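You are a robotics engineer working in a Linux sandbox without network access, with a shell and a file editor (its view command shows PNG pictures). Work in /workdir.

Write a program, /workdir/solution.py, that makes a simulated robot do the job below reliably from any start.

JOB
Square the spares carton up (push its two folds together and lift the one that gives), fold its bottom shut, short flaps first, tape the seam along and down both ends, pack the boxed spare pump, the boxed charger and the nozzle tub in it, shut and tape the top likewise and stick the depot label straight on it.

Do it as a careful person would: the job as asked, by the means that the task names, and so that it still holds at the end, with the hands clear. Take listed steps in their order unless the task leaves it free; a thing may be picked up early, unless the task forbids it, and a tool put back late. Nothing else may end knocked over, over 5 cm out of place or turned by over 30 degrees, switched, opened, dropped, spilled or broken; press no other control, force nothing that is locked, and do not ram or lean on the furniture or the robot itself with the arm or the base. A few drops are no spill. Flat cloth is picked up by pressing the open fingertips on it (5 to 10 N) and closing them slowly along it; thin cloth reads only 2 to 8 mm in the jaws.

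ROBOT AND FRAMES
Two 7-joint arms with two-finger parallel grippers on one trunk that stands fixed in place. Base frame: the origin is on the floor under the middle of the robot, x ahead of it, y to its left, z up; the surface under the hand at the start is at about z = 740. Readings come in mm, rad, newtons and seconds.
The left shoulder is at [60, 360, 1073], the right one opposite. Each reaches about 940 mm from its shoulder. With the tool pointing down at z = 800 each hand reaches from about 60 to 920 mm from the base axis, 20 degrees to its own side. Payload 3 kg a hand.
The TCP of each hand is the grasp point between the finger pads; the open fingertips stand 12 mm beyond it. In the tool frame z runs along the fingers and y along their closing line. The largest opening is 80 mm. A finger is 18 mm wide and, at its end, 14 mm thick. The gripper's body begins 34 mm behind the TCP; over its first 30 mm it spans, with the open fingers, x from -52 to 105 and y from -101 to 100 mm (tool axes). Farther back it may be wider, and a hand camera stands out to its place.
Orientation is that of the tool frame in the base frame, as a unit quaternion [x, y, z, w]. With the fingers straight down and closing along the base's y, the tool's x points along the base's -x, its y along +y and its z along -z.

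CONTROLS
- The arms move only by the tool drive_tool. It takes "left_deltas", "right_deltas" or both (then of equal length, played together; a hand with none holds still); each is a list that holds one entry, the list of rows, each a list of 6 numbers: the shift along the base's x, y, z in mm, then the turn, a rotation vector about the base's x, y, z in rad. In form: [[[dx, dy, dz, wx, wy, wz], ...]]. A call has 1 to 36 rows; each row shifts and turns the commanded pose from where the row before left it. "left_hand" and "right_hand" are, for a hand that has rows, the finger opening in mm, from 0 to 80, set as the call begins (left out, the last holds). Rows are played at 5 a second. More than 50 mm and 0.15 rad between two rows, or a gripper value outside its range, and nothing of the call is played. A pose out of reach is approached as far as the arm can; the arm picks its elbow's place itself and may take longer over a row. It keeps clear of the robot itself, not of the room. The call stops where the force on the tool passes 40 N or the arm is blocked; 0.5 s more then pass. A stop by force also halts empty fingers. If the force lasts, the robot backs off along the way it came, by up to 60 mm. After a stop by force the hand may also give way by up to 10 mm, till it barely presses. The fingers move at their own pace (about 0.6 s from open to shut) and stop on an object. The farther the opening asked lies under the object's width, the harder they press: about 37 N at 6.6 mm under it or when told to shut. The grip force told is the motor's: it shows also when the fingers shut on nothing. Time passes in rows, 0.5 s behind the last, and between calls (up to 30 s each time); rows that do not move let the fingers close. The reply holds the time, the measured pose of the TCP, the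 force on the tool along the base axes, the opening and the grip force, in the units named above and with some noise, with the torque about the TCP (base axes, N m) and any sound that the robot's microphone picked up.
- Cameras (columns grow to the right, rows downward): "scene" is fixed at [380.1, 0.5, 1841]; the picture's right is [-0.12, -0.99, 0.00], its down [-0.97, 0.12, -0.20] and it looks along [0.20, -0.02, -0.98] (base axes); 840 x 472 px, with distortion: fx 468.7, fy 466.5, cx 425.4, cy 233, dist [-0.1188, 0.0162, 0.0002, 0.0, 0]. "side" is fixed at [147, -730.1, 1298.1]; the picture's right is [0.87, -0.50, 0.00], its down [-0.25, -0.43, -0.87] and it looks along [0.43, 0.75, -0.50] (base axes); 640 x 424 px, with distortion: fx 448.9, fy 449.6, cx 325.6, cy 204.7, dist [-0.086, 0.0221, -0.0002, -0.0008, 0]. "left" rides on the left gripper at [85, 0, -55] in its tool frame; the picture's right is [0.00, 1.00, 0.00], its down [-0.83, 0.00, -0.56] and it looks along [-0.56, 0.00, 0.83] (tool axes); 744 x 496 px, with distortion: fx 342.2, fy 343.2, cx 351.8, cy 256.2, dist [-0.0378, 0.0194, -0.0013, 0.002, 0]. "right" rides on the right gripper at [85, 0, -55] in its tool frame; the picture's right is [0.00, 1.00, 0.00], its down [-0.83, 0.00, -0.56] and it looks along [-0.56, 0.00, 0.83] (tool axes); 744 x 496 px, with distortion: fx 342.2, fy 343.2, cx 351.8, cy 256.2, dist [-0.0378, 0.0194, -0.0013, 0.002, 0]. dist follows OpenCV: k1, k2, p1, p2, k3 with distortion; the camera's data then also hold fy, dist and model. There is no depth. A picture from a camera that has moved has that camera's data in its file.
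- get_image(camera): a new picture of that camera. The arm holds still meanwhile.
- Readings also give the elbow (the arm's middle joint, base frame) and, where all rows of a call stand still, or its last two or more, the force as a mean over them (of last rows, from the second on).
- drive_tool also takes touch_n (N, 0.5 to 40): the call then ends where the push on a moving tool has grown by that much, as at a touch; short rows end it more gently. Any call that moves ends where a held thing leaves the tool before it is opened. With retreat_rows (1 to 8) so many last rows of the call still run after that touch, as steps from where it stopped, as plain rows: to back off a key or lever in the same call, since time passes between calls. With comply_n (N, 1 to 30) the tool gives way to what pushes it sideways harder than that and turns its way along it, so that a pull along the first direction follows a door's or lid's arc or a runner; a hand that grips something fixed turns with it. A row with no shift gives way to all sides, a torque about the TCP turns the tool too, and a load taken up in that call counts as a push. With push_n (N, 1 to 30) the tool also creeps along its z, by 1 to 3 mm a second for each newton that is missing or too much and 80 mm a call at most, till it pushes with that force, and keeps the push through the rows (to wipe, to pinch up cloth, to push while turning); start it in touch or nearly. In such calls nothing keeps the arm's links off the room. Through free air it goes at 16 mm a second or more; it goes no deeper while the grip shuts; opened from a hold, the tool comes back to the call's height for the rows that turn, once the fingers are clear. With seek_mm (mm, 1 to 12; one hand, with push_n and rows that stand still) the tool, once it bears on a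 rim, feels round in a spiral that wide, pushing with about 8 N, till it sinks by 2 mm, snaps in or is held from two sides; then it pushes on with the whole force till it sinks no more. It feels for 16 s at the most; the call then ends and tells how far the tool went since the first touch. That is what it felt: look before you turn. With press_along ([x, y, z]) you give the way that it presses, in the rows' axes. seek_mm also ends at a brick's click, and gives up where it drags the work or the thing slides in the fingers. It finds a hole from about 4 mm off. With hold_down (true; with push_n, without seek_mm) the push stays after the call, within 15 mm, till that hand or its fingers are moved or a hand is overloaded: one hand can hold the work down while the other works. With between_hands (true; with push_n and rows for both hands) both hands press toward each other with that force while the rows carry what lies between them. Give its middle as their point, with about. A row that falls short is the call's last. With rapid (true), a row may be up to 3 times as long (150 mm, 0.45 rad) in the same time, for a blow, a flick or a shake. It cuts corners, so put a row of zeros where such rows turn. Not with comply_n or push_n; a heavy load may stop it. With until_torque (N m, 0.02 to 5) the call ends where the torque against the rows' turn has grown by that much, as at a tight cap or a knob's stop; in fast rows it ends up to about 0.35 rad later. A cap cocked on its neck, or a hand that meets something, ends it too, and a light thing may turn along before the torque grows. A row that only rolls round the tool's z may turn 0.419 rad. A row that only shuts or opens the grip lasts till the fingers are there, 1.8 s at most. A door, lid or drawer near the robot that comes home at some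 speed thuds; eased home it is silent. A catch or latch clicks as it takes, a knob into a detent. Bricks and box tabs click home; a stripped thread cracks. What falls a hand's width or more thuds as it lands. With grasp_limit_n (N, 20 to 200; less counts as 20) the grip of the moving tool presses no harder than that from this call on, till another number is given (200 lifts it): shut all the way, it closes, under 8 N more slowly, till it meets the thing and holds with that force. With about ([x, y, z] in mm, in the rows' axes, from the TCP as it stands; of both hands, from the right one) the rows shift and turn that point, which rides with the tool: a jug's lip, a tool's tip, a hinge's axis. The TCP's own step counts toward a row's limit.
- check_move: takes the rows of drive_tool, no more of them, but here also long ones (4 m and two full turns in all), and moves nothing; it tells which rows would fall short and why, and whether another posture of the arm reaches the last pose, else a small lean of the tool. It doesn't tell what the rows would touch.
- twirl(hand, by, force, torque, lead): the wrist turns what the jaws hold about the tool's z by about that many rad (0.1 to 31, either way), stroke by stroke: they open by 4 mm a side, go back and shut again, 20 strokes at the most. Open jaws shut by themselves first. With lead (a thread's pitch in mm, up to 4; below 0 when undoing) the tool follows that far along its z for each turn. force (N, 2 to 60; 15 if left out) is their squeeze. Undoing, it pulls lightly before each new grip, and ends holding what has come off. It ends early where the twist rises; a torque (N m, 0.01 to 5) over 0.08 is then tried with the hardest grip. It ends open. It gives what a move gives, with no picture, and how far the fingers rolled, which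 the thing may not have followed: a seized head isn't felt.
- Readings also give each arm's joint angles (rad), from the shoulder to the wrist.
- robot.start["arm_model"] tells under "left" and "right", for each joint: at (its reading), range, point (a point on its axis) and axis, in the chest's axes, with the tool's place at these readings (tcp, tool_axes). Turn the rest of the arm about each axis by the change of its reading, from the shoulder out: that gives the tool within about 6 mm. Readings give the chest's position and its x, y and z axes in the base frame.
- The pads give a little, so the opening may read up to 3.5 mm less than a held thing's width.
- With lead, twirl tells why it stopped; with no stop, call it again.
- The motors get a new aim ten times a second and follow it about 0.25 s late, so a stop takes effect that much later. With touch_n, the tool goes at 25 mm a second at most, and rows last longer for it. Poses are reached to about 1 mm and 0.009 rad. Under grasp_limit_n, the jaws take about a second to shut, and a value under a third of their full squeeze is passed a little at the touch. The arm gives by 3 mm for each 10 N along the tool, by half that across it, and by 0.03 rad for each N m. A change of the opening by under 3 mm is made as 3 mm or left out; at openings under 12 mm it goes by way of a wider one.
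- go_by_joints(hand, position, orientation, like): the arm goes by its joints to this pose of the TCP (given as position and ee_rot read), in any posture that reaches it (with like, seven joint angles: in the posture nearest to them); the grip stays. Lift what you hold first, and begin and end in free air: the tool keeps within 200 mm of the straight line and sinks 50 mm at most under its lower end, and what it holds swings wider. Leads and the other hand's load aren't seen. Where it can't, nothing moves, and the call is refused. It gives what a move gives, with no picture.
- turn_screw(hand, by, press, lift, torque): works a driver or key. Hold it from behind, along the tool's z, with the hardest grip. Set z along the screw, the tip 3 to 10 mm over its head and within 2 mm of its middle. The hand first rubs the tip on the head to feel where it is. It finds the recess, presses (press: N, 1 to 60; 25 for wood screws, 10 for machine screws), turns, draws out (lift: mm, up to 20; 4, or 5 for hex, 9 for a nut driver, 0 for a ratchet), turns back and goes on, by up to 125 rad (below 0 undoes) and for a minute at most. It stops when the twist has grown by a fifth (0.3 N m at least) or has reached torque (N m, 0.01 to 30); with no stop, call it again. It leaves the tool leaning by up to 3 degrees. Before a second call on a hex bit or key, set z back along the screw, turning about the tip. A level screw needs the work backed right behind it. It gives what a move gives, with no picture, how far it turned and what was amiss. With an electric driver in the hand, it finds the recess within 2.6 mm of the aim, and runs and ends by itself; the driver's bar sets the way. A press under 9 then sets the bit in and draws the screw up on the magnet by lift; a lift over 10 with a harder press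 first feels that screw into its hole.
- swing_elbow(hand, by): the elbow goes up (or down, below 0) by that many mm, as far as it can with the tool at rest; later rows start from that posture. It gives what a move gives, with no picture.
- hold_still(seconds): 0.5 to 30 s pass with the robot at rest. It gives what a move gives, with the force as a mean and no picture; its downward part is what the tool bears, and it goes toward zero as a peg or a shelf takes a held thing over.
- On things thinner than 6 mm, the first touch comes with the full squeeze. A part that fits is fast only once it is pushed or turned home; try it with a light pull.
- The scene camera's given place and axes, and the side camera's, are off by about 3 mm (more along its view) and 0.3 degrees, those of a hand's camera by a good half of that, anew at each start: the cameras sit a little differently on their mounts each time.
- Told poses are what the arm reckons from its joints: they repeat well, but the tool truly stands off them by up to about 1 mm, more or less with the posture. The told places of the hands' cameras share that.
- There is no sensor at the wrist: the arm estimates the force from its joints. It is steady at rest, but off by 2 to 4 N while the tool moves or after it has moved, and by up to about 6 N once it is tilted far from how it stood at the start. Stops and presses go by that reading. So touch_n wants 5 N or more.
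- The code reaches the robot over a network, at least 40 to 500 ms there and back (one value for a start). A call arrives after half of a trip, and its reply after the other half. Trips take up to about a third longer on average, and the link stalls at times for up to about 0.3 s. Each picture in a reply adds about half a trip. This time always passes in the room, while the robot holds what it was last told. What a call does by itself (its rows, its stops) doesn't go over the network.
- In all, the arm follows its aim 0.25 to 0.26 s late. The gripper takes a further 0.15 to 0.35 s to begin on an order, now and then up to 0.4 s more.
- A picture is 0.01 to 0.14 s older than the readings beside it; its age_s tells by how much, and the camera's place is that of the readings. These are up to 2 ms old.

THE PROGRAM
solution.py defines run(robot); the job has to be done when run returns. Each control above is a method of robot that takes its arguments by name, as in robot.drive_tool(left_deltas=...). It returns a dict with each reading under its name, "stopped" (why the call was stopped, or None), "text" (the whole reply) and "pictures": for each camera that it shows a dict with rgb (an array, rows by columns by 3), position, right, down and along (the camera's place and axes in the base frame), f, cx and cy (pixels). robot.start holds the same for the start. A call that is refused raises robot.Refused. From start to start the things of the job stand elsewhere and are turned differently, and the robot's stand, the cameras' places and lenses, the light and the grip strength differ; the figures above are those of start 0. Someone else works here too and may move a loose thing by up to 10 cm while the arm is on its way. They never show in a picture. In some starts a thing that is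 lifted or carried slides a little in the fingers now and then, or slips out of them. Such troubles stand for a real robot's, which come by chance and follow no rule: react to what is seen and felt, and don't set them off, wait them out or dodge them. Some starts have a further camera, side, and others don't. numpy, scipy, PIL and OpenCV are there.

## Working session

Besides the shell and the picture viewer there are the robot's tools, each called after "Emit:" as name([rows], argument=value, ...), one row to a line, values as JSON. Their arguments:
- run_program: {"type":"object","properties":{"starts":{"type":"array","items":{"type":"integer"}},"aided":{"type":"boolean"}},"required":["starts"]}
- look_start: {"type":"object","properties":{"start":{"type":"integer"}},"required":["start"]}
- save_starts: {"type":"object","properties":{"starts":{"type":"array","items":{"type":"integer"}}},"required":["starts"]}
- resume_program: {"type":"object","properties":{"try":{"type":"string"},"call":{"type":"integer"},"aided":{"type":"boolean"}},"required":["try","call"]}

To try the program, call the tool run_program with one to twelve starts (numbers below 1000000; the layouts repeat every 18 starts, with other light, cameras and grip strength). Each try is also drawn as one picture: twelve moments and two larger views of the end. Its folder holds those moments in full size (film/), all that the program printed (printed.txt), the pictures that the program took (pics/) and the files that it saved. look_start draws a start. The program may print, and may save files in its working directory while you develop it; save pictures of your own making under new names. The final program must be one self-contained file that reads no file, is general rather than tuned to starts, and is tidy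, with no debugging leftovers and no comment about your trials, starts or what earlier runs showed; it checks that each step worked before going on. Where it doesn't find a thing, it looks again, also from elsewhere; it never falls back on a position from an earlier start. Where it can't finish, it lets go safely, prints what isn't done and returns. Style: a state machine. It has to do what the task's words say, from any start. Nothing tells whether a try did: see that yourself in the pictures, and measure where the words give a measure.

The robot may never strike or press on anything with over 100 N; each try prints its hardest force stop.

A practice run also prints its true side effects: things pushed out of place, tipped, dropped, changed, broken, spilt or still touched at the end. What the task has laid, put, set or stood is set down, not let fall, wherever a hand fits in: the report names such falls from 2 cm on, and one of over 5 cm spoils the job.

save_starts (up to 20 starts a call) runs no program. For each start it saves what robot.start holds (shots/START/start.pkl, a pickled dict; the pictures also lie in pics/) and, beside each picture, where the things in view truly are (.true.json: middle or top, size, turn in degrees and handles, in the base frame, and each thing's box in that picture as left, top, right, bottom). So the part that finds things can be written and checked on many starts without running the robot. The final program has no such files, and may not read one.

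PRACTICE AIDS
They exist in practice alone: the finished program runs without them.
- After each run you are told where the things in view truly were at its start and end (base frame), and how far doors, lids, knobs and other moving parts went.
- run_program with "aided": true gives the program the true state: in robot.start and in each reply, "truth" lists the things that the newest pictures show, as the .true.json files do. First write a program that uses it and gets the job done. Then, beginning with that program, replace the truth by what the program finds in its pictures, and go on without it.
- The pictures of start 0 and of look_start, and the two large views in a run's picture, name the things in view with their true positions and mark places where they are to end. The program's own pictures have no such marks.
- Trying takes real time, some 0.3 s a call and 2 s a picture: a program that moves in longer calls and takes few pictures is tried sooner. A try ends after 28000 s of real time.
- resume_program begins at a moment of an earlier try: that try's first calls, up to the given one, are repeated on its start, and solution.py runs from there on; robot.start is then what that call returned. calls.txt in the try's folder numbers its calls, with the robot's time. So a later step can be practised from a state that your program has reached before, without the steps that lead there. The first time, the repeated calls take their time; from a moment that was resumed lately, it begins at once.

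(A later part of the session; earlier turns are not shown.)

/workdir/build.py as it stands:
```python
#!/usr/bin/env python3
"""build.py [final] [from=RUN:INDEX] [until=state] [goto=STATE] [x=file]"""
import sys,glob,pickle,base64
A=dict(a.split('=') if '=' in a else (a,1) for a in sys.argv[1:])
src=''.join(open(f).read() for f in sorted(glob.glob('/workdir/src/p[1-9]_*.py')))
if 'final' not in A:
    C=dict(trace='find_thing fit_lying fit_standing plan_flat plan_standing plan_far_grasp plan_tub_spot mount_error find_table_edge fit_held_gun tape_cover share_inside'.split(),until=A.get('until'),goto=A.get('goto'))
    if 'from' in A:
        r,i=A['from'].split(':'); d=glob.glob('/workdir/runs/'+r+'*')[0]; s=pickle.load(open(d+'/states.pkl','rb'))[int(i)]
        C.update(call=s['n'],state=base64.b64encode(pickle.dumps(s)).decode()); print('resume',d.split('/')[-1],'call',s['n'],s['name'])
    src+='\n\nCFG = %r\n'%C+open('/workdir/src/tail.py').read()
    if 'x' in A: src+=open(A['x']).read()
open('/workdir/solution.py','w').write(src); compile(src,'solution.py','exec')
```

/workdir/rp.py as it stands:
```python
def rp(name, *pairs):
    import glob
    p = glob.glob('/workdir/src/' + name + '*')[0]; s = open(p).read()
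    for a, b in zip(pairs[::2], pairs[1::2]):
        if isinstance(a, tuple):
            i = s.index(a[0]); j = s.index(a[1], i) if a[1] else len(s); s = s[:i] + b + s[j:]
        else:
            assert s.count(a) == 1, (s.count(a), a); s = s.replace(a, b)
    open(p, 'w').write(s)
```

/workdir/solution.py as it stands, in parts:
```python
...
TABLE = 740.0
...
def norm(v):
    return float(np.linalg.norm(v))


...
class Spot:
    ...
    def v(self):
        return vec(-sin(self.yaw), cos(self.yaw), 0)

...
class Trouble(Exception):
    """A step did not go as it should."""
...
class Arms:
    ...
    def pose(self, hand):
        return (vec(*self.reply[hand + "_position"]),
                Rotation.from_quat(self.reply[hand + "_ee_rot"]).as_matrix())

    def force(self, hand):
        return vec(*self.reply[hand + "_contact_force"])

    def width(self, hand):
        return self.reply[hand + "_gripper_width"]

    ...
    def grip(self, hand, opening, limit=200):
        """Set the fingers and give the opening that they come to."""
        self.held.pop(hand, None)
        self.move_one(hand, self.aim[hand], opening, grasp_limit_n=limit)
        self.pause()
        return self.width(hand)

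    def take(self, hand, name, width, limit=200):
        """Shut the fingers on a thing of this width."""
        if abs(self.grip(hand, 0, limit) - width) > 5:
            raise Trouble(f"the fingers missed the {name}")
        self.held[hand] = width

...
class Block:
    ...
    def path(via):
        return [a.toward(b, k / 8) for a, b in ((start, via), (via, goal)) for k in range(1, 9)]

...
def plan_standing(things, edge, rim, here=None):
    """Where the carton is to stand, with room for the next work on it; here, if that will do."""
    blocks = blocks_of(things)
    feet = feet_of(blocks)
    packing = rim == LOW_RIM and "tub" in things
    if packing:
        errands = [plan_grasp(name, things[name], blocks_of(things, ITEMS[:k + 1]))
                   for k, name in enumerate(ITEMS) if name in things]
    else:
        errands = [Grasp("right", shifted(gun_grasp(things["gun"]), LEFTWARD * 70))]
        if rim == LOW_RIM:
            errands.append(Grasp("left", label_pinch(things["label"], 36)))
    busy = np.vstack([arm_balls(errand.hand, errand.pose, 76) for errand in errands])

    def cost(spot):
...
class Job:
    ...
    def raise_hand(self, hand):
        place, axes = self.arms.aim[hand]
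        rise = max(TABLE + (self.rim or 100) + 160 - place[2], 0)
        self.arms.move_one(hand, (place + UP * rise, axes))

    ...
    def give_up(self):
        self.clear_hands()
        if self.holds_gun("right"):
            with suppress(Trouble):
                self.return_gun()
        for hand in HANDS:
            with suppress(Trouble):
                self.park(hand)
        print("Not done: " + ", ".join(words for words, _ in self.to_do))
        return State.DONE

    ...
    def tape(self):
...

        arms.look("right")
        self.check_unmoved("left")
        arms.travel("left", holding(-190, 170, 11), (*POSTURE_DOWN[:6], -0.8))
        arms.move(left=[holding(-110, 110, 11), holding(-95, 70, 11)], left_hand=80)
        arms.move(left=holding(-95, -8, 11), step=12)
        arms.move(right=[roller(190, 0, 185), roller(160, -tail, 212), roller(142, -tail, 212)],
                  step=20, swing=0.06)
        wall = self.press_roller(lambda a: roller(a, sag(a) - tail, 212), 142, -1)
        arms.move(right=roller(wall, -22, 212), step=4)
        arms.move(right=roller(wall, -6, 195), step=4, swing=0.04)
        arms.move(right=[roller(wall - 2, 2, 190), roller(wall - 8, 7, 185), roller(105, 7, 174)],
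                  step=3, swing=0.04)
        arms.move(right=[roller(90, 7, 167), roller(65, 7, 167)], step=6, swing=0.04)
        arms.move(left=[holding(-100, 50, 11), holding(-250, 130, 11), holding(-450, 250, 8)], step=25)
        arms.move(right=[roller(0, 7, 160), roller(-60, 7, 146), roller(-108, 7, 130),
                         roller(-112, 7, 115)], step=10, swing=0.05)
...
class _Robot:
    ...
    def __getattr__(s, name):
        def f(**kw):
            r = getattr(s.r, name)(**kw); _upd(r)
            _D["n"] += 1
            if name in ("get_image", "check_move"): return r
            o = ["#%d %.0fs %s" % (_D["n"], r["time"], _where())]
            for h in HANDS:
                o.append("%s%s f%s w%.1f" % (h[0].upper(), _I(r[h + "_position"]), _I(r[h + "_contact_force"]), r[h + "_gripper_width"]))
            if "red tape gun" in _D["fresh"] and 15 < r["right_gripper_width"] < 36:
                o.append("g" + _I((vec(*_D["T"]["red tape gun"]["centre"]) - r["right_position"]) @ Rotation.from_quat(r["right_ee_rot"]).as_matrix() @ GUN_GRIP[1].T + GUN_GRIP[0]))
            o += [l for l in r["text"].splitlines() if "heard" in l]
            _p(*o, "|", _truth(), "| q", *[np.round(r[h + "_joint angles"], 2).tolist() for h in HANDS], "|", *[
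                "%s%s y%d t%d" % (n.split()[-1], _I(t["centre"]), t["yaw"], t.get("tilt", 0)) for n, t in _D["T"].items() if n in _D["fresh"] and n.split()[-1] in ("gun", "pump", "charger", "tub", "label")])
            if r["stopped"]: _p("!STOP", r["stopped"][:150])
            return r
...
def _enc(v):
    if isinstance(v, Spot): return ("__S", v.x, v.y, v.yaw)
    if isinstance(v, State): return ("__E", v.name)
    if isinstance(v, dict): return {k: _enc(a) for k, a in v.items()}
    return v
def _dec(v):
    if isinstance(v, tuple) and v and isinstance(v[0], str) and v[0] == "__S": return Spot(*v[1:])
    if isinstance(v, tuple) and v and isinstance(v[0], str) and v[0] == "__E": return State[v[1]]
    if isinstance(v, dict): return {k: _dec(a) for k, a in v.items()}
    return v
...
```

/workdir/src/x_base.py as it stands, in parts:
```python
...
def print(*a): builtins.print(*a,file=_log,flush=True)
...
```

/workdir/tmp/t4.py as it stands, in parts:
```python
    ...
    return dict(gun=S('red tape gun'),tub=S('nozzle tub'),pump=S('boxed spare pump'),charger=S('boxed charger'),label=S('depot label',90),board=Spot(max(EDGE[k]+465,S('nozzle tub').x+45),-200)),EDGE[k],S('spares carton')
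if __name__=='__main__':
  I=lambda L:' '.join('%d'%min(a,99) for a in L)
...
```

Emit:
run_program(starts=[42,43,44,45,46,47], aided=true)

```text
start 42: the program ran to its end; ended at 0 s after 0 calls; force stops 0; side effects: none; picture: runs/067_start42/film.png
truly, at the start (base frame, mm): spares carton middle [682.0, -116.0, 742.0], turned -116.0 degrees; boxed spare pump middle [475.0, 37.0, 763.0], turned -11.0 degrees; spares carton inside top [641.0, -97.0, 828.0], turned -116.0 degrees; boxed charger middle [476.0, 232.0, 759.0], turned 160.0 degrees; nozzle tub middle [774.0, -387.0, 759.0], turned -60.0 degrees; depot label middle [626.0, 118.0, 815.0], turned -77.0 degrees; spares carton right bottom flap middle [512.0, -262.0, 745.0], turned to -0.0 degrees (shut 90.0, open 0.0); spares carton back bottom flap middle [523.0, -229.0, 752.0], turned to 0.0 degrees (shut 90.0, open 0.0); spares carton back wall middle [608.0, -269.0, 752.0], turned to 178.0 degrees (shut 90.0, open 0.0); label feeder middle [651.0, 124.0, 777.0], turned -77.0 degrees; spares carton back top flap middle [693.0, -310.0, 752.0], turned to 0.0 degrees (shut 90.0, open 0.0); spares carton front bottom flap middle [597.0, -75.0, 742.0], turned to 0.0 degrees (shut 90.0, open 0.0); spares carton left bottom flap middle [616.0, -45.0, 749.0], turned to 0.0 degrees (shut 90.0, open 0.0); spares carton left wall middle [697.0, -84.0, 749.0], turned to 2.0 degrees (shut 90.0, open 0.0); spares carton front top flap middle [766.0, -157.0, 742.0], turned to 0.0 degrees (shut 90.0, open 0.0); red tape gun middle [616.0, -608.0, 769.0], turned -13.0 degrees
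truly, at the end (base frame, mm): spares carton middle [682.0, -116.0, 742.0], turned -116.0 degrees; boxed spare pump middle [475.0, 37.0, 763.0], turned -11.0 degrees; spares carton inside top [641.0, -97.0, 828.0], turned -116.0 degrees; boxed charger middle [476.0, 232.0, 759.0], turned 160.0 degrees; nozzle tub middle [774.0, -387.0, 759.0], turned -60.0 degrees; depot label middle [626.0, 118.0, 815.0], turned -77.0 degrees; spares carton right bottom flap middle [512.0, -262.0, 745.0], turned to -0.0 degrees (shut 90.0, open 0.0); spares carton back bottom flap middle [523.0, -229.0, 752.0], turned to 0.0 degrees (shut 90.0, open 0.0); spares carton back wall middle [608.0, -269.0, 752.0], turned to 178.0 degrees (shut 90.0, open 0.0); label feeder middle [651.0, 124.0, 777.0], turned -77.0 degrees; spares carton back top flap middle [693.0, -310.0, 752.0], turned to 0.0 degrees (shut 90.0, open 0.0); spares carton front bottom flap middle [597.0, -75.0, 742.0], turned to 0.0 degrees (shut 90.0, open 0.0); spares carton left bottom flap middle [616.0, -45.0, 749.0], turned to 0.0 degrees (shut 90.0, open 0.0); spares carton left wall middle [697.0, -84.0, 749.0], turned to 2.0 degrees (shut 90.0, open 0.0); spares carton front top flap middle [766.0, -157.0, 742.0], turned to 0.0 degrees (shut 90.0, open 0.0); red tape gun middle [616.0, -608.0, 769.0], turned -13.0 degrees
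truly, parts that move: spares carton right bottom flap turns from 90 (shut) to 0 (open) degrees: -0 at the start, -0 to -0 on the way, -0 at the end; spares carton back bottom flap turns from 90 (shut) to 0 (open) degrees: 0 at the start, 0 to 0 on the way, 0 at the end; spares carton back wall turns from 90 (shut) to 0 (open) degrees: 178 at the start, 178 to 178 on the way, 178 at the end; spares carton back top flap turns from 90 (shut) to 0 (open) degrees: 0 at the start, 0 to 0 on the way, 0 at the end; spares carton front bottom flap turns from 90 (shut) to 0 (open) degrees: 0 at the start, 0 to 0 on the way, 0 at the end; spares carton left bottom flap turns from 90 (shut) to 0 (open) degrees: 0 at the start, 0 to 0 on the way, 0 at the end; spares carton left wall turns from 90 (shut) to 0 (open) degrees: 2 at the start, 2 to 2 on the way, 2 at the end; spares carton front top flap turns from 90 (shut) to 0 (open) degrees: 0 at the start, 0 to 0 on the way, 0 at the end

start 43: the program ran to its end; ended at 0 s after 0 calls; force stops 0; side effects: none; picture: runs/067_start43/film.png
truly, at the start (base frame, mm): spares carton middle [585.0, -116.0, 742.0], turned -102.0 degrees; boxed spare pump middle [533.0, 88.0, 763.0], turned 69.0 degrees; spares carton inside top [542.0, -106.0, 828.0], turned -102.0 degrees; boxed charger middle [553.0, 234.0, 759.0], turned 150.0 degrees; nozzle tub middle [822.0, -265.0, 759.0], turned 65.0 degrees; depot label middle [712.0, 200.0, 815.0], turned -108.0 degrees; label feeder middle [736.0, 192.0, 777.0], turned -108.0 degrees; spares carton back wall middle [549.0, -282.0, 752.0], turned to 178.0 degrees (shut 90.0, open 0.0); spares carton back top flap middle [641.0, -302.0, 752.0], turned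 to 0.0 degrees (shut 90.0, open 0.0); spares carton right wall middle [542.0, -316.0, 745.0], turned to 2.0 degrees (shut 90.0, open 0.0); spares carton back bottom flap middle [458.0, -262.0, 752.0], turned to 0.0 degrees (shut 90.0, open 0.0); spares carton right top flap middle [630.0, -335.0, 745.0], turned to -0.0 degrees (shut 90.0, open 0.0); spares carton left wall middle [593.0, -81.0, 749.0], turned to 2.0 degrees (shut 90.0, open 0.0); spares carton right bottom flap middle [454.0, -297.0, 745.0], turned to -0.0 degrees (shut 90.0, open 0.0); spares carton front top flap middle [677.0, -135.0, 742.0], turned to 0.0 degrees (shut 90.0, open 0.0); spares carton left top flap middle [681.0, -100.0, 749.0], turned to 0.0 degrees (shut 90.0, open 0.0)
truly, at the end (base frame, mm): spares carton middle [585.0, -116.0, 742.0], turned -102.0 degrees; boxed spare pump middle [533.0, 88.0, 763.0], turned 69.0 degrees; spares carton inside top [542.0, -106.0, 828.0], turned -102.0 degrees; boxed charger middle [553.0, 234.0, 759.0], turned 150.0 degrees; nozzle tub middle [822.0, -265.0, 759.0], turned 65.0 degrees; depot label middle [712.0, 200.0, 815.0], turned -108.0 degrees; label feeder middle [736.0, 192.0, 777.0], turned -108.0 degrees; spares carton back wall middle [549.0, -282.0, 752.0], turned to 178.0 degrees (shut 90.0, open 0.0); spares carton back top flap middle [641.0, -302.0, 752.0], turned to 0.0 degrees (shut 90.0, open 0.0); spares carton right wall middle [542.0, -316.0, 745.0], turned to 2.0 degrees (shut 90.0, open 0.0); spares carton back bottom flap middle [458.0, -262.0, 752.0], turned to 0.0 degrees (shut 90.0, open 0.0); spares carton right top flap middle [630.0, -335.0, 745.0], turned to -0.0 degrees (shut 90.0, open 0.0); spares carton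 left wall middle [593.0, -81.0, 749.0], turned to 2.0 degrees (shut 90.0, open 0.0); spares carton right bottom flap middle [454.0, -297.0, 745.0], turned to -0.0 degrees (shut 90.0, open 0.0); spares carton front top flap middle [677.0, -135.0, 742.0], turned to 0.0 degrees (shut 90.0, open 0.0); spares carton left top flap middle [681.0, -100.0, 749.0], turned to 0.0 degrees (shut 90.0, open 0.0)
truly, parts that move: spares carton back wall turns from 90 (shut) to 0 (open) degrees: 178 at the start, 178 to 178 on the way, 178 at the end; spares carton back top flap turns from 90 (shut) to 0 (open) degrees: 0 at the start, 0 to 0 on the way, 0 at the end; spares carton right wall turns from 90 (shut) to 0 (open) degrees: 2 at the start, 2 to 2 on the way, 2 at the end; spares carton back bottom flap turns from 90 (shut) to 0 (open) degrees: 0 at the start, 0 to 0 on the way, 0 at the end; spares carton right top flap turns from 90 (shut) to 0 (open) degrees: -0 at the start, -0 to -0 on the way, -0 at the end; spares carton left wall turns from 90 (shut) to 0 (open) degrees: 2 at the start, 2 to 2 on the way, 2 at the end; spares carton right bottom flap turns from 90 (shut) to 0 (open) degrees: -0 at the start, -0 to -0 on the way, -0 at the end; spares carton front top flap turns from 90 (shut) to 0 (open) degrees: 0 at the start, 0 to 0 on the way, 0 at the end

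start 44: the program ran to its end; ended at 0 s after 0 calls; force stops 0; side effects: none; picture: runs/067_start44/film.png
truly, at the start (base frame, mm): spares carton middle [576.0, -133.0, 742.0], turned -76.0 degrees; boxed spare pump middle [502.0, 95.0, 763.0], turned 134.0 degrees; spares carton inside top [533.0, -144.0, 828.0], turned -76.0 degrees; boxed charger middle [686.0, 117.0, 759.0], turned 119.0 degrees; nozzle tub middle [784.0, -77.0, 759.0], turned -27.0 degrees; depot label middle [828.0, 88.0, 815.0], turned -90.0 degrees; spares carton back bottom flap middle [527.0, -321.0, 752.0], turned to 0.0 degrees (shut 90.0, open 0.0); spares carton front bottom flap middle [485.0, -157.0, 742.0], turned to 0.0 degrees (shut 90.0, open 0.0); spares carton back wall middle [618.0, -298.0, 752.0], turned to 178.0 degrees (shut 90.0, open 0.0); spares carton left bottom flap middle [480.0, -122.0, 749.0], turned to 0.0 degrees (shut 90.0, open 0.0); spares carton right bottom flap middle [540.0, -354.0, 745.0], turned to -0.0 degrees (shut 90.0, open 0.0); spares carton left wall middle [567.0, -99.0, 749.0], turned to 2.0 degrees (shut 90.0, open 0.0); spares carton right wall middle [627.0, -332.0, 745.0], turned to 2.0 degrees (shut 90.0, open 0.0); spares carton back top flap middle [709.0, -275.0, 752.0], turned to 0.0 degrees (shut 90.0, open 0.0); spares carton front top flap middle [667.0, -110.0, 742.0], turned to 0.0 degrees (shut 90.0, open 0.0); spares carton left top flap middle [654.0, -77.0, 749.0], turned to 0.0 degrees (shut 90.0, open 0.0)
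truly, at the end (base frame, mm): spares carton middle [576.0, -133.0, 742.0], turned -76.0 degrees; boxed spare pump middle [502.0, 95.0, 763.0], turned 134.0 degrees; spares carton inside top [533.0, -144.0, 828.0], turned -76.0 degrees; boxed charger middle [686.0, 117.0, 759.0], turned 119.0 degrees; nozzle tub middle [784.0, -77.0, 759.0], turned -27.0 degrees; depot label middle [828.0, 88.0, 815.0], turned -90.0 degrees; spares carton back bottom flap middle [527.0, -321.0, 752.0], turned to 0.0 degrees (shut 90.0, open 0.0); spares carton front bottom flap middle [485.0, -157.0, 742.0], turned to 0.0 degrees (shut 90.0, open 0.0); spares carton back wall middle [618.0, -298.0, 752.0], turned to 178.0 degrees (shut 90.0, open 0.0); spares carton left bottom flap middle [480.0, -122.0, 749.0], turned to 0.0 degrees (shut 90.0, open 0.0); spares carton right bottom flap middle [540.0, -354.0, 745.0], turned to -0.0 degrees (shut 90.0, open 0.0); spares carton left wall middle [567.0, -99.0, 749.0], turned to 2.0 degrees (shut 90.0, open 0.0); spares carton right wall middle [627.0, -332.0, 745.0], turned to 2.0 degrees (shut 90.0, open 0.0); spares carton back top flap middle [709.0, -275.0, 752.0], turned to 0.0 degrees (shut 90.0, open 0.0); spares carton front top flap middle [667.0, -110.0, 742.0], turned to 0.0 degrees (shut 90.0, open 0.0); spares carton left top flap middle [654.0, -77.0, 749.0], turned to 0.0 degrees (shut 90.0, open 0.0)
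truly, parts that move: spares carton back bottom flap turns from 90 (shut) to 0 (open) degrees: 0 at the start, 0 to 0 on the way, 0 at the end; spares carton front bottom flap turns from 90 (shut) to 0 (open) degrees: 0 at the start, 0 to 0 on the way, 0 at the end; spares carton back wall turns from 90 (shut) to 0 (open) degrees: 178 at the start, 178 to 178 on the way, 178 at the end; spares carton left bottom flap turns from 90 (shut) to 0 (open) degrees: 0 at the start, 0 to 0 on the way, 0 at the end; spares carton right bottom flap turns from 90 (shut) to 0 (open) degrees: -0 at the start, -0 to -0 on the way, -0 at the end; spares carton left wall turns from 90 (shut) to 0 (open) degrees: 2 at the start, 2 to 2 on the way, 2 at the end; spares carton right wall turns from 90 (shut) to 0 (open) degrees: 2 at the start, 2 to 2 on the way, 2 at the end; spares carton back top flap turns from 90 (shut) to 0 (open) degrees: 0 at the start, 0 to 0 on the way, 0 at the end

start 45: the program ran to its end; ended at 0 s after 0 calls; force stops 0; side effects: none; picture: runs/067_start45/film.png
truly, at the start (base frame, mm): spares carton middle [580.0, -140.0, 742.0], turned -94.0 degrees; boxed spare pump middle [470.0, 118.0, 763.0], turned 96.0 degrees; spares carton inside top [535.0, -137.0, 828.0], turned -94.0 degrees; boxed charger middle [584.0, 188.0, 759.0], turned 29.0 degrees; nozzle tub middle [836.0, -208.0, 759.0], turned 76.0 degrees; depot label middle [704.0, 158.0, 815.0], turned -112.0 degrees; spares carton back wall middle [568.0, -310.0, 752.0], turned to 178.0 degrees (shut 90.0, open 0.0); spares carton back bottom flap middle [474.0, -303.0, 752.0], turned to 0.0 degrees (shut 90.0, open 0.0); label feeder middle [729.0,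 148.0, 777.0], turned -112.0 degrees; spares carton front bottom flap middle [486.0, -134.0, 742.0], turned to 0.0 degrees (shut 90.0, open 0.0); spares carton left wall middle [582.0, -105.0, 749.0], turned to 2.0 degrees (shut 90.0, open 0.0); spares carton right wall middle [565.0, -345.0, 745.0], turned to 2.0 degrees (shut 90.0, open 0.0); spares carton right bottom flap middle [476.0, -338.0, 745.0], turned to -0.0 degrees (shut 90.0, open 0.0); spares carton left bottom flap middle [493.0, -99.0, 749.0], turned to 0.0 degrees (shut 90.0, open 0.0); spares carton back top flap middle [662.0, -316.0, 752.0], turned to 0.0 degrees (shut 90.0, open 0.0); spares carton front top flap middle [674.0, -147.0, 742.0], turned to 0.0 degrees (shut 90.0, open 0.0)
truly, at the end (base frame, mm): spares carton middle [580.0, -140.0, 742.0], turned -94.0 degrees; boxed spare pump middle [470.0, 118.0, 763.0], turned 96.0 degrees; spares carton inside top [535.0, -137.0, 828.0], turned -94.0 degrees; boxed charger middle [584.0, 188.0, 759.0], turned 29.0 degrees; nozzle tub middle [836.0, -208.0, 759.0], turned 76.0 degrees; depot label middle [704.0, 158.0, 815.0], turned -112.0 degrees; spares carton back wall middle [568.0, -310.0, 752.0], turned to 178.0 degrees (shut 90.0, open 0.0); spares carton back bottom flap middle [474.0, -303.0, 752.0], turned to 0.0 degrees (shut 90.0, open 0.0); label feeder middle [729.0, 148.0, 777.0], turned -112.0 degrees; spares carton front bottom flap middle [486.0, -134.0, 742.0], turned to 0.0 degrees (shut 90.0, open 0.0); spares carton left wall middle [582.0, -105.0, 749.0], turned to 2.0 degrees (shut 90.0, open 0.0); spares carton right wall middle [565.0, -345.0, 745.0], turned to 2.0 degrees (shut 90.0, open 0.0); spares carton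 right bottom flap middle [476.0, -338.0, 745.0], turned to -0.0 degrees (shut 90.0, open 0.0); spares carton left bottom flap middle [493.0, -99.0, 749.0], turned to 0.0 degrees (shut 90.0, open 0.0); spares carton back top flap middle [662.0, -316.0, 752.0], turned to 0.0 degrees (shut 90.0, open 0.0); spares carton front top flap middle [674.0, -147.0, 742.0], turned to 0.0 degrees (shut 90.0, open 0.0)
truly, parts that move: spares carton back wall turns from 90 (shut) to 0 (open) degrees: 178 at the start, 178 to 178 on the way, 178 at the end; spares carton back bottom flap turns from 90 (shut) to 0 (open) degrees: 0 at the start, 0 to 0 on the way, 0 at the end; spares carton front bottom flap turns from 90 (shut) to 0 (open) degrees: 0 at the start, 0 to 0 on the way, 0 at the end; spares carton left wall turns from 90 (shut) to 0 (open) degrees: 2 at the start, 2 to 2 on the way, 2 at the end; spares carton right wall turns from 90 (shut) to 0 (open) degrees: 2 at the start, 2 to 2 on the way, 2 at the end; spares carton right bottom flap turns from 90 (shut) to 0 (open) degrees: -0 at the start, -0 to -0 on the way, -0 at the end; spares carton left bottom flap turns from 90 (shut) to 0 (open) degrees: 0 at the start, 0 to 0 on the way, 0 at the end; spares carton back top flap turns from 90 (shut) to 0 (open) degrees: 0 at the start, 0 to 0 on the way, 0 at the end

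start 46: the program ran to its end; ended at 0 s after 0 calls; force stops 0; side effects: none; picture: runs/067_start46/film.png
truly, at the start (base frame, mm): spares carton middle [673.0, -68.0, 742.0], turned -89.0 degrees; boxed spare pump middle [656.0, 326.0, 763.0], turned -80.0 degrees; spares carton inside top [629.0, -69.0, 828.0], turned -89.0 degrees; boxed charger middle [548.0, 338.0, 759.0], turned 9.0 degrees; nozzle tub middle [837.0, -241.0, 759.0], turned -174.0 degrees; depot label middle [659.0, 138.0, 815.0], turned -85.0 degrees; spares carton back bottom flap middle [583.0, -240.0, 752.0], turned to 0.0 degrees (shut 90.0, open 0.0); spares carton back wall middle [677.0, -238.0, 752.0], turned to 178.0 degrees (shut 90.0, open 0.0); spares carton right bottom flap middle [588.0, -275.0, 745.0], turned to -0.0 degrees (shut 90.0, open 0.0); label feeder middle [685.0, 140.0, 777.0], turned -85.0 degrees; spares carton right wall middle [677.0, -273.0, 745.0], turned to 2.0 degrees (shut 90.0, open 0.0); spares carton back top flap middle [771.0, -236.0, 752.0], turned to 0.0 degrees (shut 90.0, open 0.0); spares carton front bottom flap middle [579.0, -70.0, 742.0], turned to 0.0 degrees (shut 90.0, open 0.0); spares carton right top flap middle [767.0, -271.0, 745.0], turned to -0.0 degrees (shut 90.0, open 0.0); spares carton left bottom flap middle [582.0, -35.0, 749.0], turned to 0.0 degrees (shut 90.0, open 0.0); spares carton left wall middle [672.0, -33.0, 749.0], turned to 2.0 degrees (shut 90.0, open 0.0)
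truly, at the end (base frame, mm): spares carton middle [673.0, -68.0, 742.0], turned -89.0 degrees; boxed spare pump middle [656.0, 326.0, 763.0], turned -80.0 degrees; spares carton inside top [629.0, -69.0, 828.0], turned -89.0 degrees; boxed charger middle [548.0, 338.0, 759.0], turned 9.0 degrees; nozzle tub middle [837.0, -241.0, 759.0], turned -174.0 degrees; depot label middle [659.0, 138.0, 815.0], turned -85.0 degrees; spares carton back bottom flap middle [583.0, -240.0, 752.0], turned to 0.0 degrees (shut 90.0, open 0.0); spares carton back wall middle [677.0, -238.0, 752.0], turned to 178.0 degrees (shut 90.0, open 0.0); spares carton right bottom flap middle [588.0, -275.0, 745.0], turned to -0.0 degrees (shut 90.0, open 0.0); label feeder middle [685.0, 140.0, 777.0], turned -85.0 degrees; spares carton right wall middle [677.0, -273.0, 745.0], turned to 2.0 degrees (shut 90.0, open 0.0); spares carton back top flap middle [771.0, -236.0, 752.0], turned to 0.0 degrees (shut 90.0, open 0.0); spares carton front bottom flap middle [579.0, -70.0, 742.0], turned to 0.0 degrees (shut 90.0, open 0.0); spares carton right top flap middle [767.0, -271.0, 745.0], turned to -0.0 degrees (shut 90.0, open 0.0); spares carton left bottom flap middle [582.0, -35.0, 749.0], turned to 0.0 degrees (shut 90.0, open 0.0); spares carton left wall middle [672.0, -33.0, 749.0], turned to 2.0 degrees (shut 90.0, open 0.0)
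truly, parts that move: spares carton back bottom flap turns from 90 (shut) to 0 (open) degrees: 0 at the start, 0 to 0 on the way, 0 at the end; spares carton back wall turns from 90 (shut) to 0 (open) degrees: 178 at the start, 178 to 178 on the way, 178 at the end; spares carton right bottom flap turns from 90 (shut) to 0 (open) degrees: -0 at the start, -0 to -0 on the way, -0 at the end; spares carton right wall turns from 90 (shut) to 0 (open) degrees: 2 at the start, 2 to 2 on the way, 2 at the end; spares carton back top flap turns from 90 (shut) to 0 (open) degrees: 0 at the start, 0 to 0 on the way, 0 at the end; spares carton front bottom flap turns from 90 (shut) to 0 (open) degrees: 0 at the start, 0 to 0 on the way, 0 at the end; spares carton right top flap turns from 90 (shut) to 0 (open) degrees: -0 at the start, -0 to -0 on the way, -0 at the end; spares carton left bottom flap turns from 90 (shut) to 0 (open) degrees: 0 at the start, 0 to 0 on the way, 0 at the end

start 47: the program ran to its end; ended at 0 s after 0 calls; force stops 0; side effects: none; picture: runs/067_start47/film.png
truly, at the start (base frame, mm): spares carton middle [589.0, -133.0, 742.0], turned -76.0 degrees; boxed spare pump middle [528.0, 69.0, 763.0], turned -168.0 degrees; spares carton inside top [546.0, -143.0, 828.0], turned -76.0 degrees; boxed charger middle [530.0, 209.0, 759.0], turned -66.0 degrees; nozzle tub middle [822.0, -215.0, 759.0], turned 66.0 degrees; depot label middle [799.0, 106.0, 815.0], turned -65.0 degrees; spares carton back bottom flap middle [538.0, -320.0, 752.0], turned to 0.0 degrees (shut 90.0, open 0.0); spares carton front bottom flap middle [498.0, -155.0, 742.0], turned to 0.0 degrees (shut 90.0, open 0.0); spares carton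 left bottom flap middle [493.0, -120.0, 749.0], turned to 0.0 degrees (shut 90.0, open 0.0); spares carton right bottom flap middle [550.0, -353.0, 745.0], turned to -0.0 degrees (shut 90.0, open 0.0); spares carton back wall middle [629.0, -298.0, 752.0], turned to 178.0 degrees (shut 90.0, open 0.0); spares carton left wall middle [581.0, -99.0, 749.0], turned to 2.0 degrees (shut 90.0, open 0.0); spares carton right wall middle [637.0, -332.0, 745.0], turned to 2.0 degrees (shut 90.0, open 0.0); label feeder middle [823.0, 117.0, 777.0], turned -65.0 degrees; spares carton back top flap middle [720.0, -276.0, 752.0], turned to 0.0 degrees (shut 90.0, open 0.0); spares carton front top flap middle [680.0, -111.0, 742.0], turned to 0.0 degrees (shut 90.0, open 0.0)
truly, at the end (base frame, mm): spares carton middle [589.0, -133.0, 742.0], turned -76.0 degrees; boxed spare pump middle [528.0, 69.0, 763.0], turned -168.0 degrees; spares carton inside top [546.0, -143.0, 828.0], turned -76.0 degrees; boxed charger middle [530.0, 209.0, 759.0], turned -66.0 degrees; nozzle tub middle [822.0, -215.0, 759.0], turned 66.0 degrees; depot label middle [799.0, 106.0, 815.0], turned -65.0 degrees; spares carton back bottom flap middle [538.0, -320.0, 752.0], turned to 0.0 degrees (shut 90.0, open 0.0); spares carton front bottom flap middle [498.0, -155.0, 742.0], turned to 0.0 degrees (shut 90.0, open 0.0); spares carton left bottom flap middle [493.0, -120.0, 749.0], turned to 0.0 degrees (shut 90.0, open 0.0); spares carton right bottom flap middle [550.0, -353.0, 745.0], turned to -0.0 degrees (shut 90.0, open 0.0); spares carton back wall middle [629.0, -298.0, 752.0], turned to 178.0 degrees (shut 90.0, open 0.0); spares carton left wall middle [581.0, -99.0, 749.0],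 turned to 2.0 degrees (shut 90.0, open 0.0); spares carton right wall middle [637.0, -332.0, 745.0], turned to 2.0 degrees (shut 90.0, open 0.0); label feeder middle [823.0, 117.0, 777.0], turned -65.0 degrees; spares carton back top flap middle [720.0, -276.0, 752.0], turned to 0.0 degrees (shut 90.0, open 0.0); spares carton front top flap middle [680.0, -111.0, 742.0], turned to 0.0 degrees (shut 90.0, open 0.0)
truly, parts that move: spares carton back bottom flap turns from 90 (shut) to 0 (open) degrees: 0 at the start, 0 to 0 on the way, 0 at the end; spares carton front bottom flap turns from 90 (shut) to 0 (open) degrees: 0 at the start, 0 to 0 on the way, 0 at the end; spares carton left bottom flap turns from 90 (shut) to 0 (open) degrees: 0 at the start, 0 to 0 on the way, 0 at the end; spares carton right bottom flap turns from 90 (shut) to 0 (open) degrees: -0 at the start, -0 to -0 on the way, -0 at the end; spares carton back wall turns from 90 (shut) to 0 (open) degrees: 178 at the start, 178 to 178 on the way, 178 at the end; spares carton left wall turns from 90 (shut) to 0 (open) degrees: 2 at the start, 2 to 2 on the way, 2 at the end; spares carton right wall turns from 90 (shut) to 0 (open) degrees: 2 at the start, 2 to 2 on the way, 2 at the end; spares carton back top flap turns from 90 (shut) to 0 (open) degrees: 0 at the start, 0 to 0 on the way, 0 at the end
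```

```bash
cd /workdir && tail -5 runs/067_start42/log.txt; python3 - <<'E'
from rp import rp
rp('p5','''    def raise_hand(self, hand):
        place, axes = self.arms.aim[hand]
        rise = max(TABLE + (self.rim or 100) + 160 - place[2], 0)''','''    def raise_hand(self, hand, over_rim=160):
        place, axes = self.arms.aim[hand]
        rise = max(TABLE + (self.rim or 100) + over_rim - place[2], 0)''')
rp('tail','''    if isinstance(v, dict): return {k: _enc(a) for k, a in v.items()}
''','''    if isinstance(v, Counter): return Counter({_enc(k): a for k, a in v.items()})
    if isinstance(v, dict): return {k: _enc(a) for k, a in v.items()}
    if isinstance(v, (list, tuple)): return type(v)(_enc(a) for a in v)
''','''    if isinstance(v, dict): return {k: _dec(a) for k, a in v.items()}
''','''    if isinstance(v, Counter): return Counter({_dec(k): a for k, a in v.items()})
    if isinstance(v, dict): return {k: _dec(a) for k, a in v.items()}
    if isinstance(v, (list, tuple)): return type(v)(_dec(a) for a in v)
''')
E
cat > mock.py <<'E'
"""Offline smoke test of solution.py: a robot that follows its rows, fake perception, random faults."""
import sys,os,random,numpy as np,io,contextlib,traceback,functools
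from scipy.spatial.transform import Rotation as R
os.makedirs('/workdir/tmp/mock',exist_ok=True); os.chdir('/workdir/tmp/mock')
code=compile(open('/workdir/solution.py').read(),'solution.py','exec'); seen=set(); cache={}
def one(seed,pf):
    rnd=random.Random(seed); G={'__name__':'__main__'}; exec(code,G); S=G['Spot']
    def frames():
        f=sys._getframe()
        while f: yield f; f=f.f_back
    class Robot:
        class Refused(Exception): pass
        def __init__(s):
            s.p={h:np.array([500.,y,1040]) for h,y in(('left',200),('right',-200))}; s.r={h:R.from_quat([0,1,0,0]) for h in s.p}; s.w={h:80 for h in s.p}; s.n=0; s.start=s.reply()
        def reply(s,stop=None):
            s.n+=1; assert s.n<20000
            d=dict(stopped=stop,text='heard: snap',time=s.n)
            fr=[f for f in frames() if f.f_code.co_name=='press_roller']
            for h in s.p:
                f=[0,10 if h=='left' else -10,0]
                if fr and '_' in fr[0].f_locals: f[1]+=fr[0].f_locals['_']*2*fr[0].f_locals['way']
                d.update({h+'_position':s.p[h].copy(),h+'_ee_rot':s.r[h].as_quat(),h+'_contact_force':f,h+'_gripper_width':s.w[h],h+'_joint angles':[0]*7,h+'_ft_torque':[0]*3})
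            return d
        def drive_tool(s,**k):
            assert len({len(k[a][0]) for a in k if a.endswith('deltas')})==1
            for h in s.p:
                if h+'_hand' in k:
                    assert h+'_deltas' in k and 0<=k[h+'_hand']<=80; s.w[h]=k[h+'_hand']
                    for f in frames():
                        if f.f_code.co_name=='take': s.w[h]=f.f_locals['width']
                for row in k.get(h+'_deltas',[[]])[0]:
                    assert len(k[h+'_deltas'][0])<=36 and np.linalg.norm(row[:3])<=50 and np.linalg.norm(row[3:])<=.15
                    s.p[h]=s.p[h]+row[:3]; s.r[h]=R.from_rotvec(row[3:])*s.r[h]
            if rnd.random()<pf: return s.reply('force')
            if rnd.random()<pf: s.w={h:0 for h in s.w}; return s.reply('the held thing left the tool')
            return s.reply()
        def go_by_joints(s,hand,position,orientation,like):
            assert len(like)==7
            if rnd.random()<pf: raise s.Refused('no')
            s.p[hand]=np.array(position); s.r[hand]=R.from_quat(orientation); return s.reply()
        def hold_still(s,seconds): return s.reply()
        def swing_elbow(s,hand,by): return s.reply()
    bad=lambda v:None if rnd.random()<pf*3 else v
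    th=dict(gun=S(630,-510,10),tub=S(833,-87),pump=S(487,130,37),charger=S(709,240,39),label=S(746,85,15))
    G['Arms'].look=lambda s,h:None
    def memo(n):
        g=G[n]
        def f(*a):
            k=(n,repr(a))
            if k not in cache: cache[k]=g(*a)
            return cache[k]
        G[n]=f
    for n in('plan_standing','plan_flat','plan_far_grasp','plan_tub_spot','plan_grasp'): memo(n)
    G.update(find_table_edge=lambda v:418.,find_lying=lambda v,m:bad((S(600,-100,-100),2.)),fit_lying=lambda v,s,sh:bad((s,sh)),
        find_thing=lambda n,v,m,sp,*a:bad(th[n] if sp==300 else m),find_tub=lambda v,m,s:bad(m),fit_standing=lambda v,s,r,f:bad((s,np.array(f))),
        tape_cover=lambda *a:np.ones(7)*(rnd.random()>pf*20),share_inside=lambda *a:float(rnd.random()>pf*20))
    exec(open('/workdir/mock_extra.py').read(),dict(G=G,rnd=rnd,pf=pf,bad=bad,np=np,S=S))
    def tr(f,e,a):
        if f.f_code.co_filename!='solution.py' or not(f.f_code.co_qualname.startswith(('Job','Arms.c','Arms.t','Arms.me'))): return None
        seen.add(f.f_lineno); return tr
    o=io.StringIO(); r=Robot(); sys.settrace(tr)
    try:
        with contextlib.redirect_stdout(o): G['run'](r)
    finally: sys.settrace(None)
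    log=open('log.txt').read() if '_log' in G else ''
    if '!CRASH' in log: print(log[log.index('!CRASH'):][-900:]); sys.exit(1)
    return '%d:%d%s'%(r.n,o.getvalue().count('Trouble'),'x' if 'Not done' in o.getvalue() else '')
print([one(k,0 if k==0 else 0.01) for k in range(int(sys.argv[1]) if sys.argv[1:] else 6)])
if sys.argv[2:]:
    import dis
    L=open('/workdir/solution.py').read().splitlines()
    def lines(c):
        for k in c.co_consts:
            if hasattr(k,'co_code'):
                if k.co_qualname.startswith('Job.'): yield from (l for _,l in dis.findlinestarts(k) if l)
                yield from lines(k)
    for l in sorted(set(lines(code))-seen): print(l,L[l-1].strip()[:90])
E
touch mock_extra.py; python3 - <<'E'
import sys; sys.path.insert(0,'/workdir')
from rp import rp
rp('p5','''            if arms.grip(hand, 0, limit=20) < 35:
                raise Trouble("the fingers missed the tub")
''','''            arms.take(hand, "tub", 46, limit=20)
''')
rp('p3','- width) > 5:','- width) > width / 5:')
E
./build.py && time python3 mock.py 12 cover
```

```text
  File "solution.py", line 1711, in f
    _D["states"].append(dict(name=name, n=_D["n"], job=pickle.loads(pickle.dumps(_enc({k: v for k, v in self.__dict__.items() if k != "arms"}))), aim=dict(self.arms.aim), mount=dict(self.arms.mount)))
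                                                                    ~~~~~~~~~~~~^^^^^^^^^^^^^^^^^^^^^^^^^^^^^^^^^^^^^^^^^^^^^^^^^^^^^^^^^^^^^^^
_pickle.PicklingError: Can't pickle <enum 'State'>: import of module '<run_path>' failed

!CRASH Traceback (most recent call last):
  File "solution.py", line 1725, in run
    try: _run(_Robot(robot))
         ~~~~^^^^^^^^^^^^^^^
  File "solution.py", line 1629, in run
    state = getattr(job, state.name.lower())()
  File "solution.py", line 1714, in f
    _D["states"].append(dict(name=name, n=_D["n"], job=pickle.loads(pickle.dumps(_enc({k: v for k, v in self.__dict__.items() if k != "arms"}))), aim=dict(self.arms.aim), mount=dict(self.arms.mount)))
                                                                    ~~~~~~~~~~~~^^^^^^^^^^^^^^^^^^^^^^^^^^^^^^^^^^^^^^^^^^^^^^^^^^^^^^^^^^^^^^^
_pickle.PicklingError: Can't pickle <class '__main__.Spot'>: attribute lookup Spot on __main__ failed


real	0m27.539s
user	0m27.569s
sys	0m0.064s
```

```bash
cd /workdir && python3 - <<'E'
s=open('mock.py').read()
s=s.replace("def one(seed,pf):\n    rnd=random.Random(seed); G={'__name__':'__main__'}; exec(code,G); S=G['Spot']","G={'__name__':'__main__'}; exec(code,G); S=G['Spot']\ndef one(seed,pf):\n    rnd=random.Random(seed)")
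s=s.replace("'plan_grasp'): memo(n)","'plan_grasp')*(seed==0): memo(n)")
open('mock.py','w').write(s)
E
time python3 mock.py 12 cover
```

```text
['294:0', '427:8', '473:6', '618:11', '647:13', '348:9x', '593:15', '735:17', '427:6', '682:15', '589:14', '416:4']
1047 raise Trouble(f"the {name} is nowhere to be seen")
1065 self.raise_hand(grasp.hand)
1066 raise Trouble(f"the {name} is not seen well enough to be taken")
1097 break
1099 raise Trouble("the standing carton is not in sight")
1157 with suppress(Trouble):
1158 self.return_gun()
1181 raise Trouble("not all things of the job are in sight")
1199 raise Trouble("the flat carton did not follow the fingers")
1225 raise Trouble("there is no room to stand the tub")
1246 raise Trouble("no fold gave")
1251 raise Trouble("the carton fell flat again")
1318 raise Trouble("the carton is not felt between the hands")
1388 raise Trouble("a long flap is still open")
1473 raise Trouble("the roller does not meet the carton")
1539 return State.FETCH_TUB
1619 print("The label is not seen straight on the carton")
1620 return State.GIVE_UP
real	2m10.322s
user	2m0.801s
sys	0m0.805s
```

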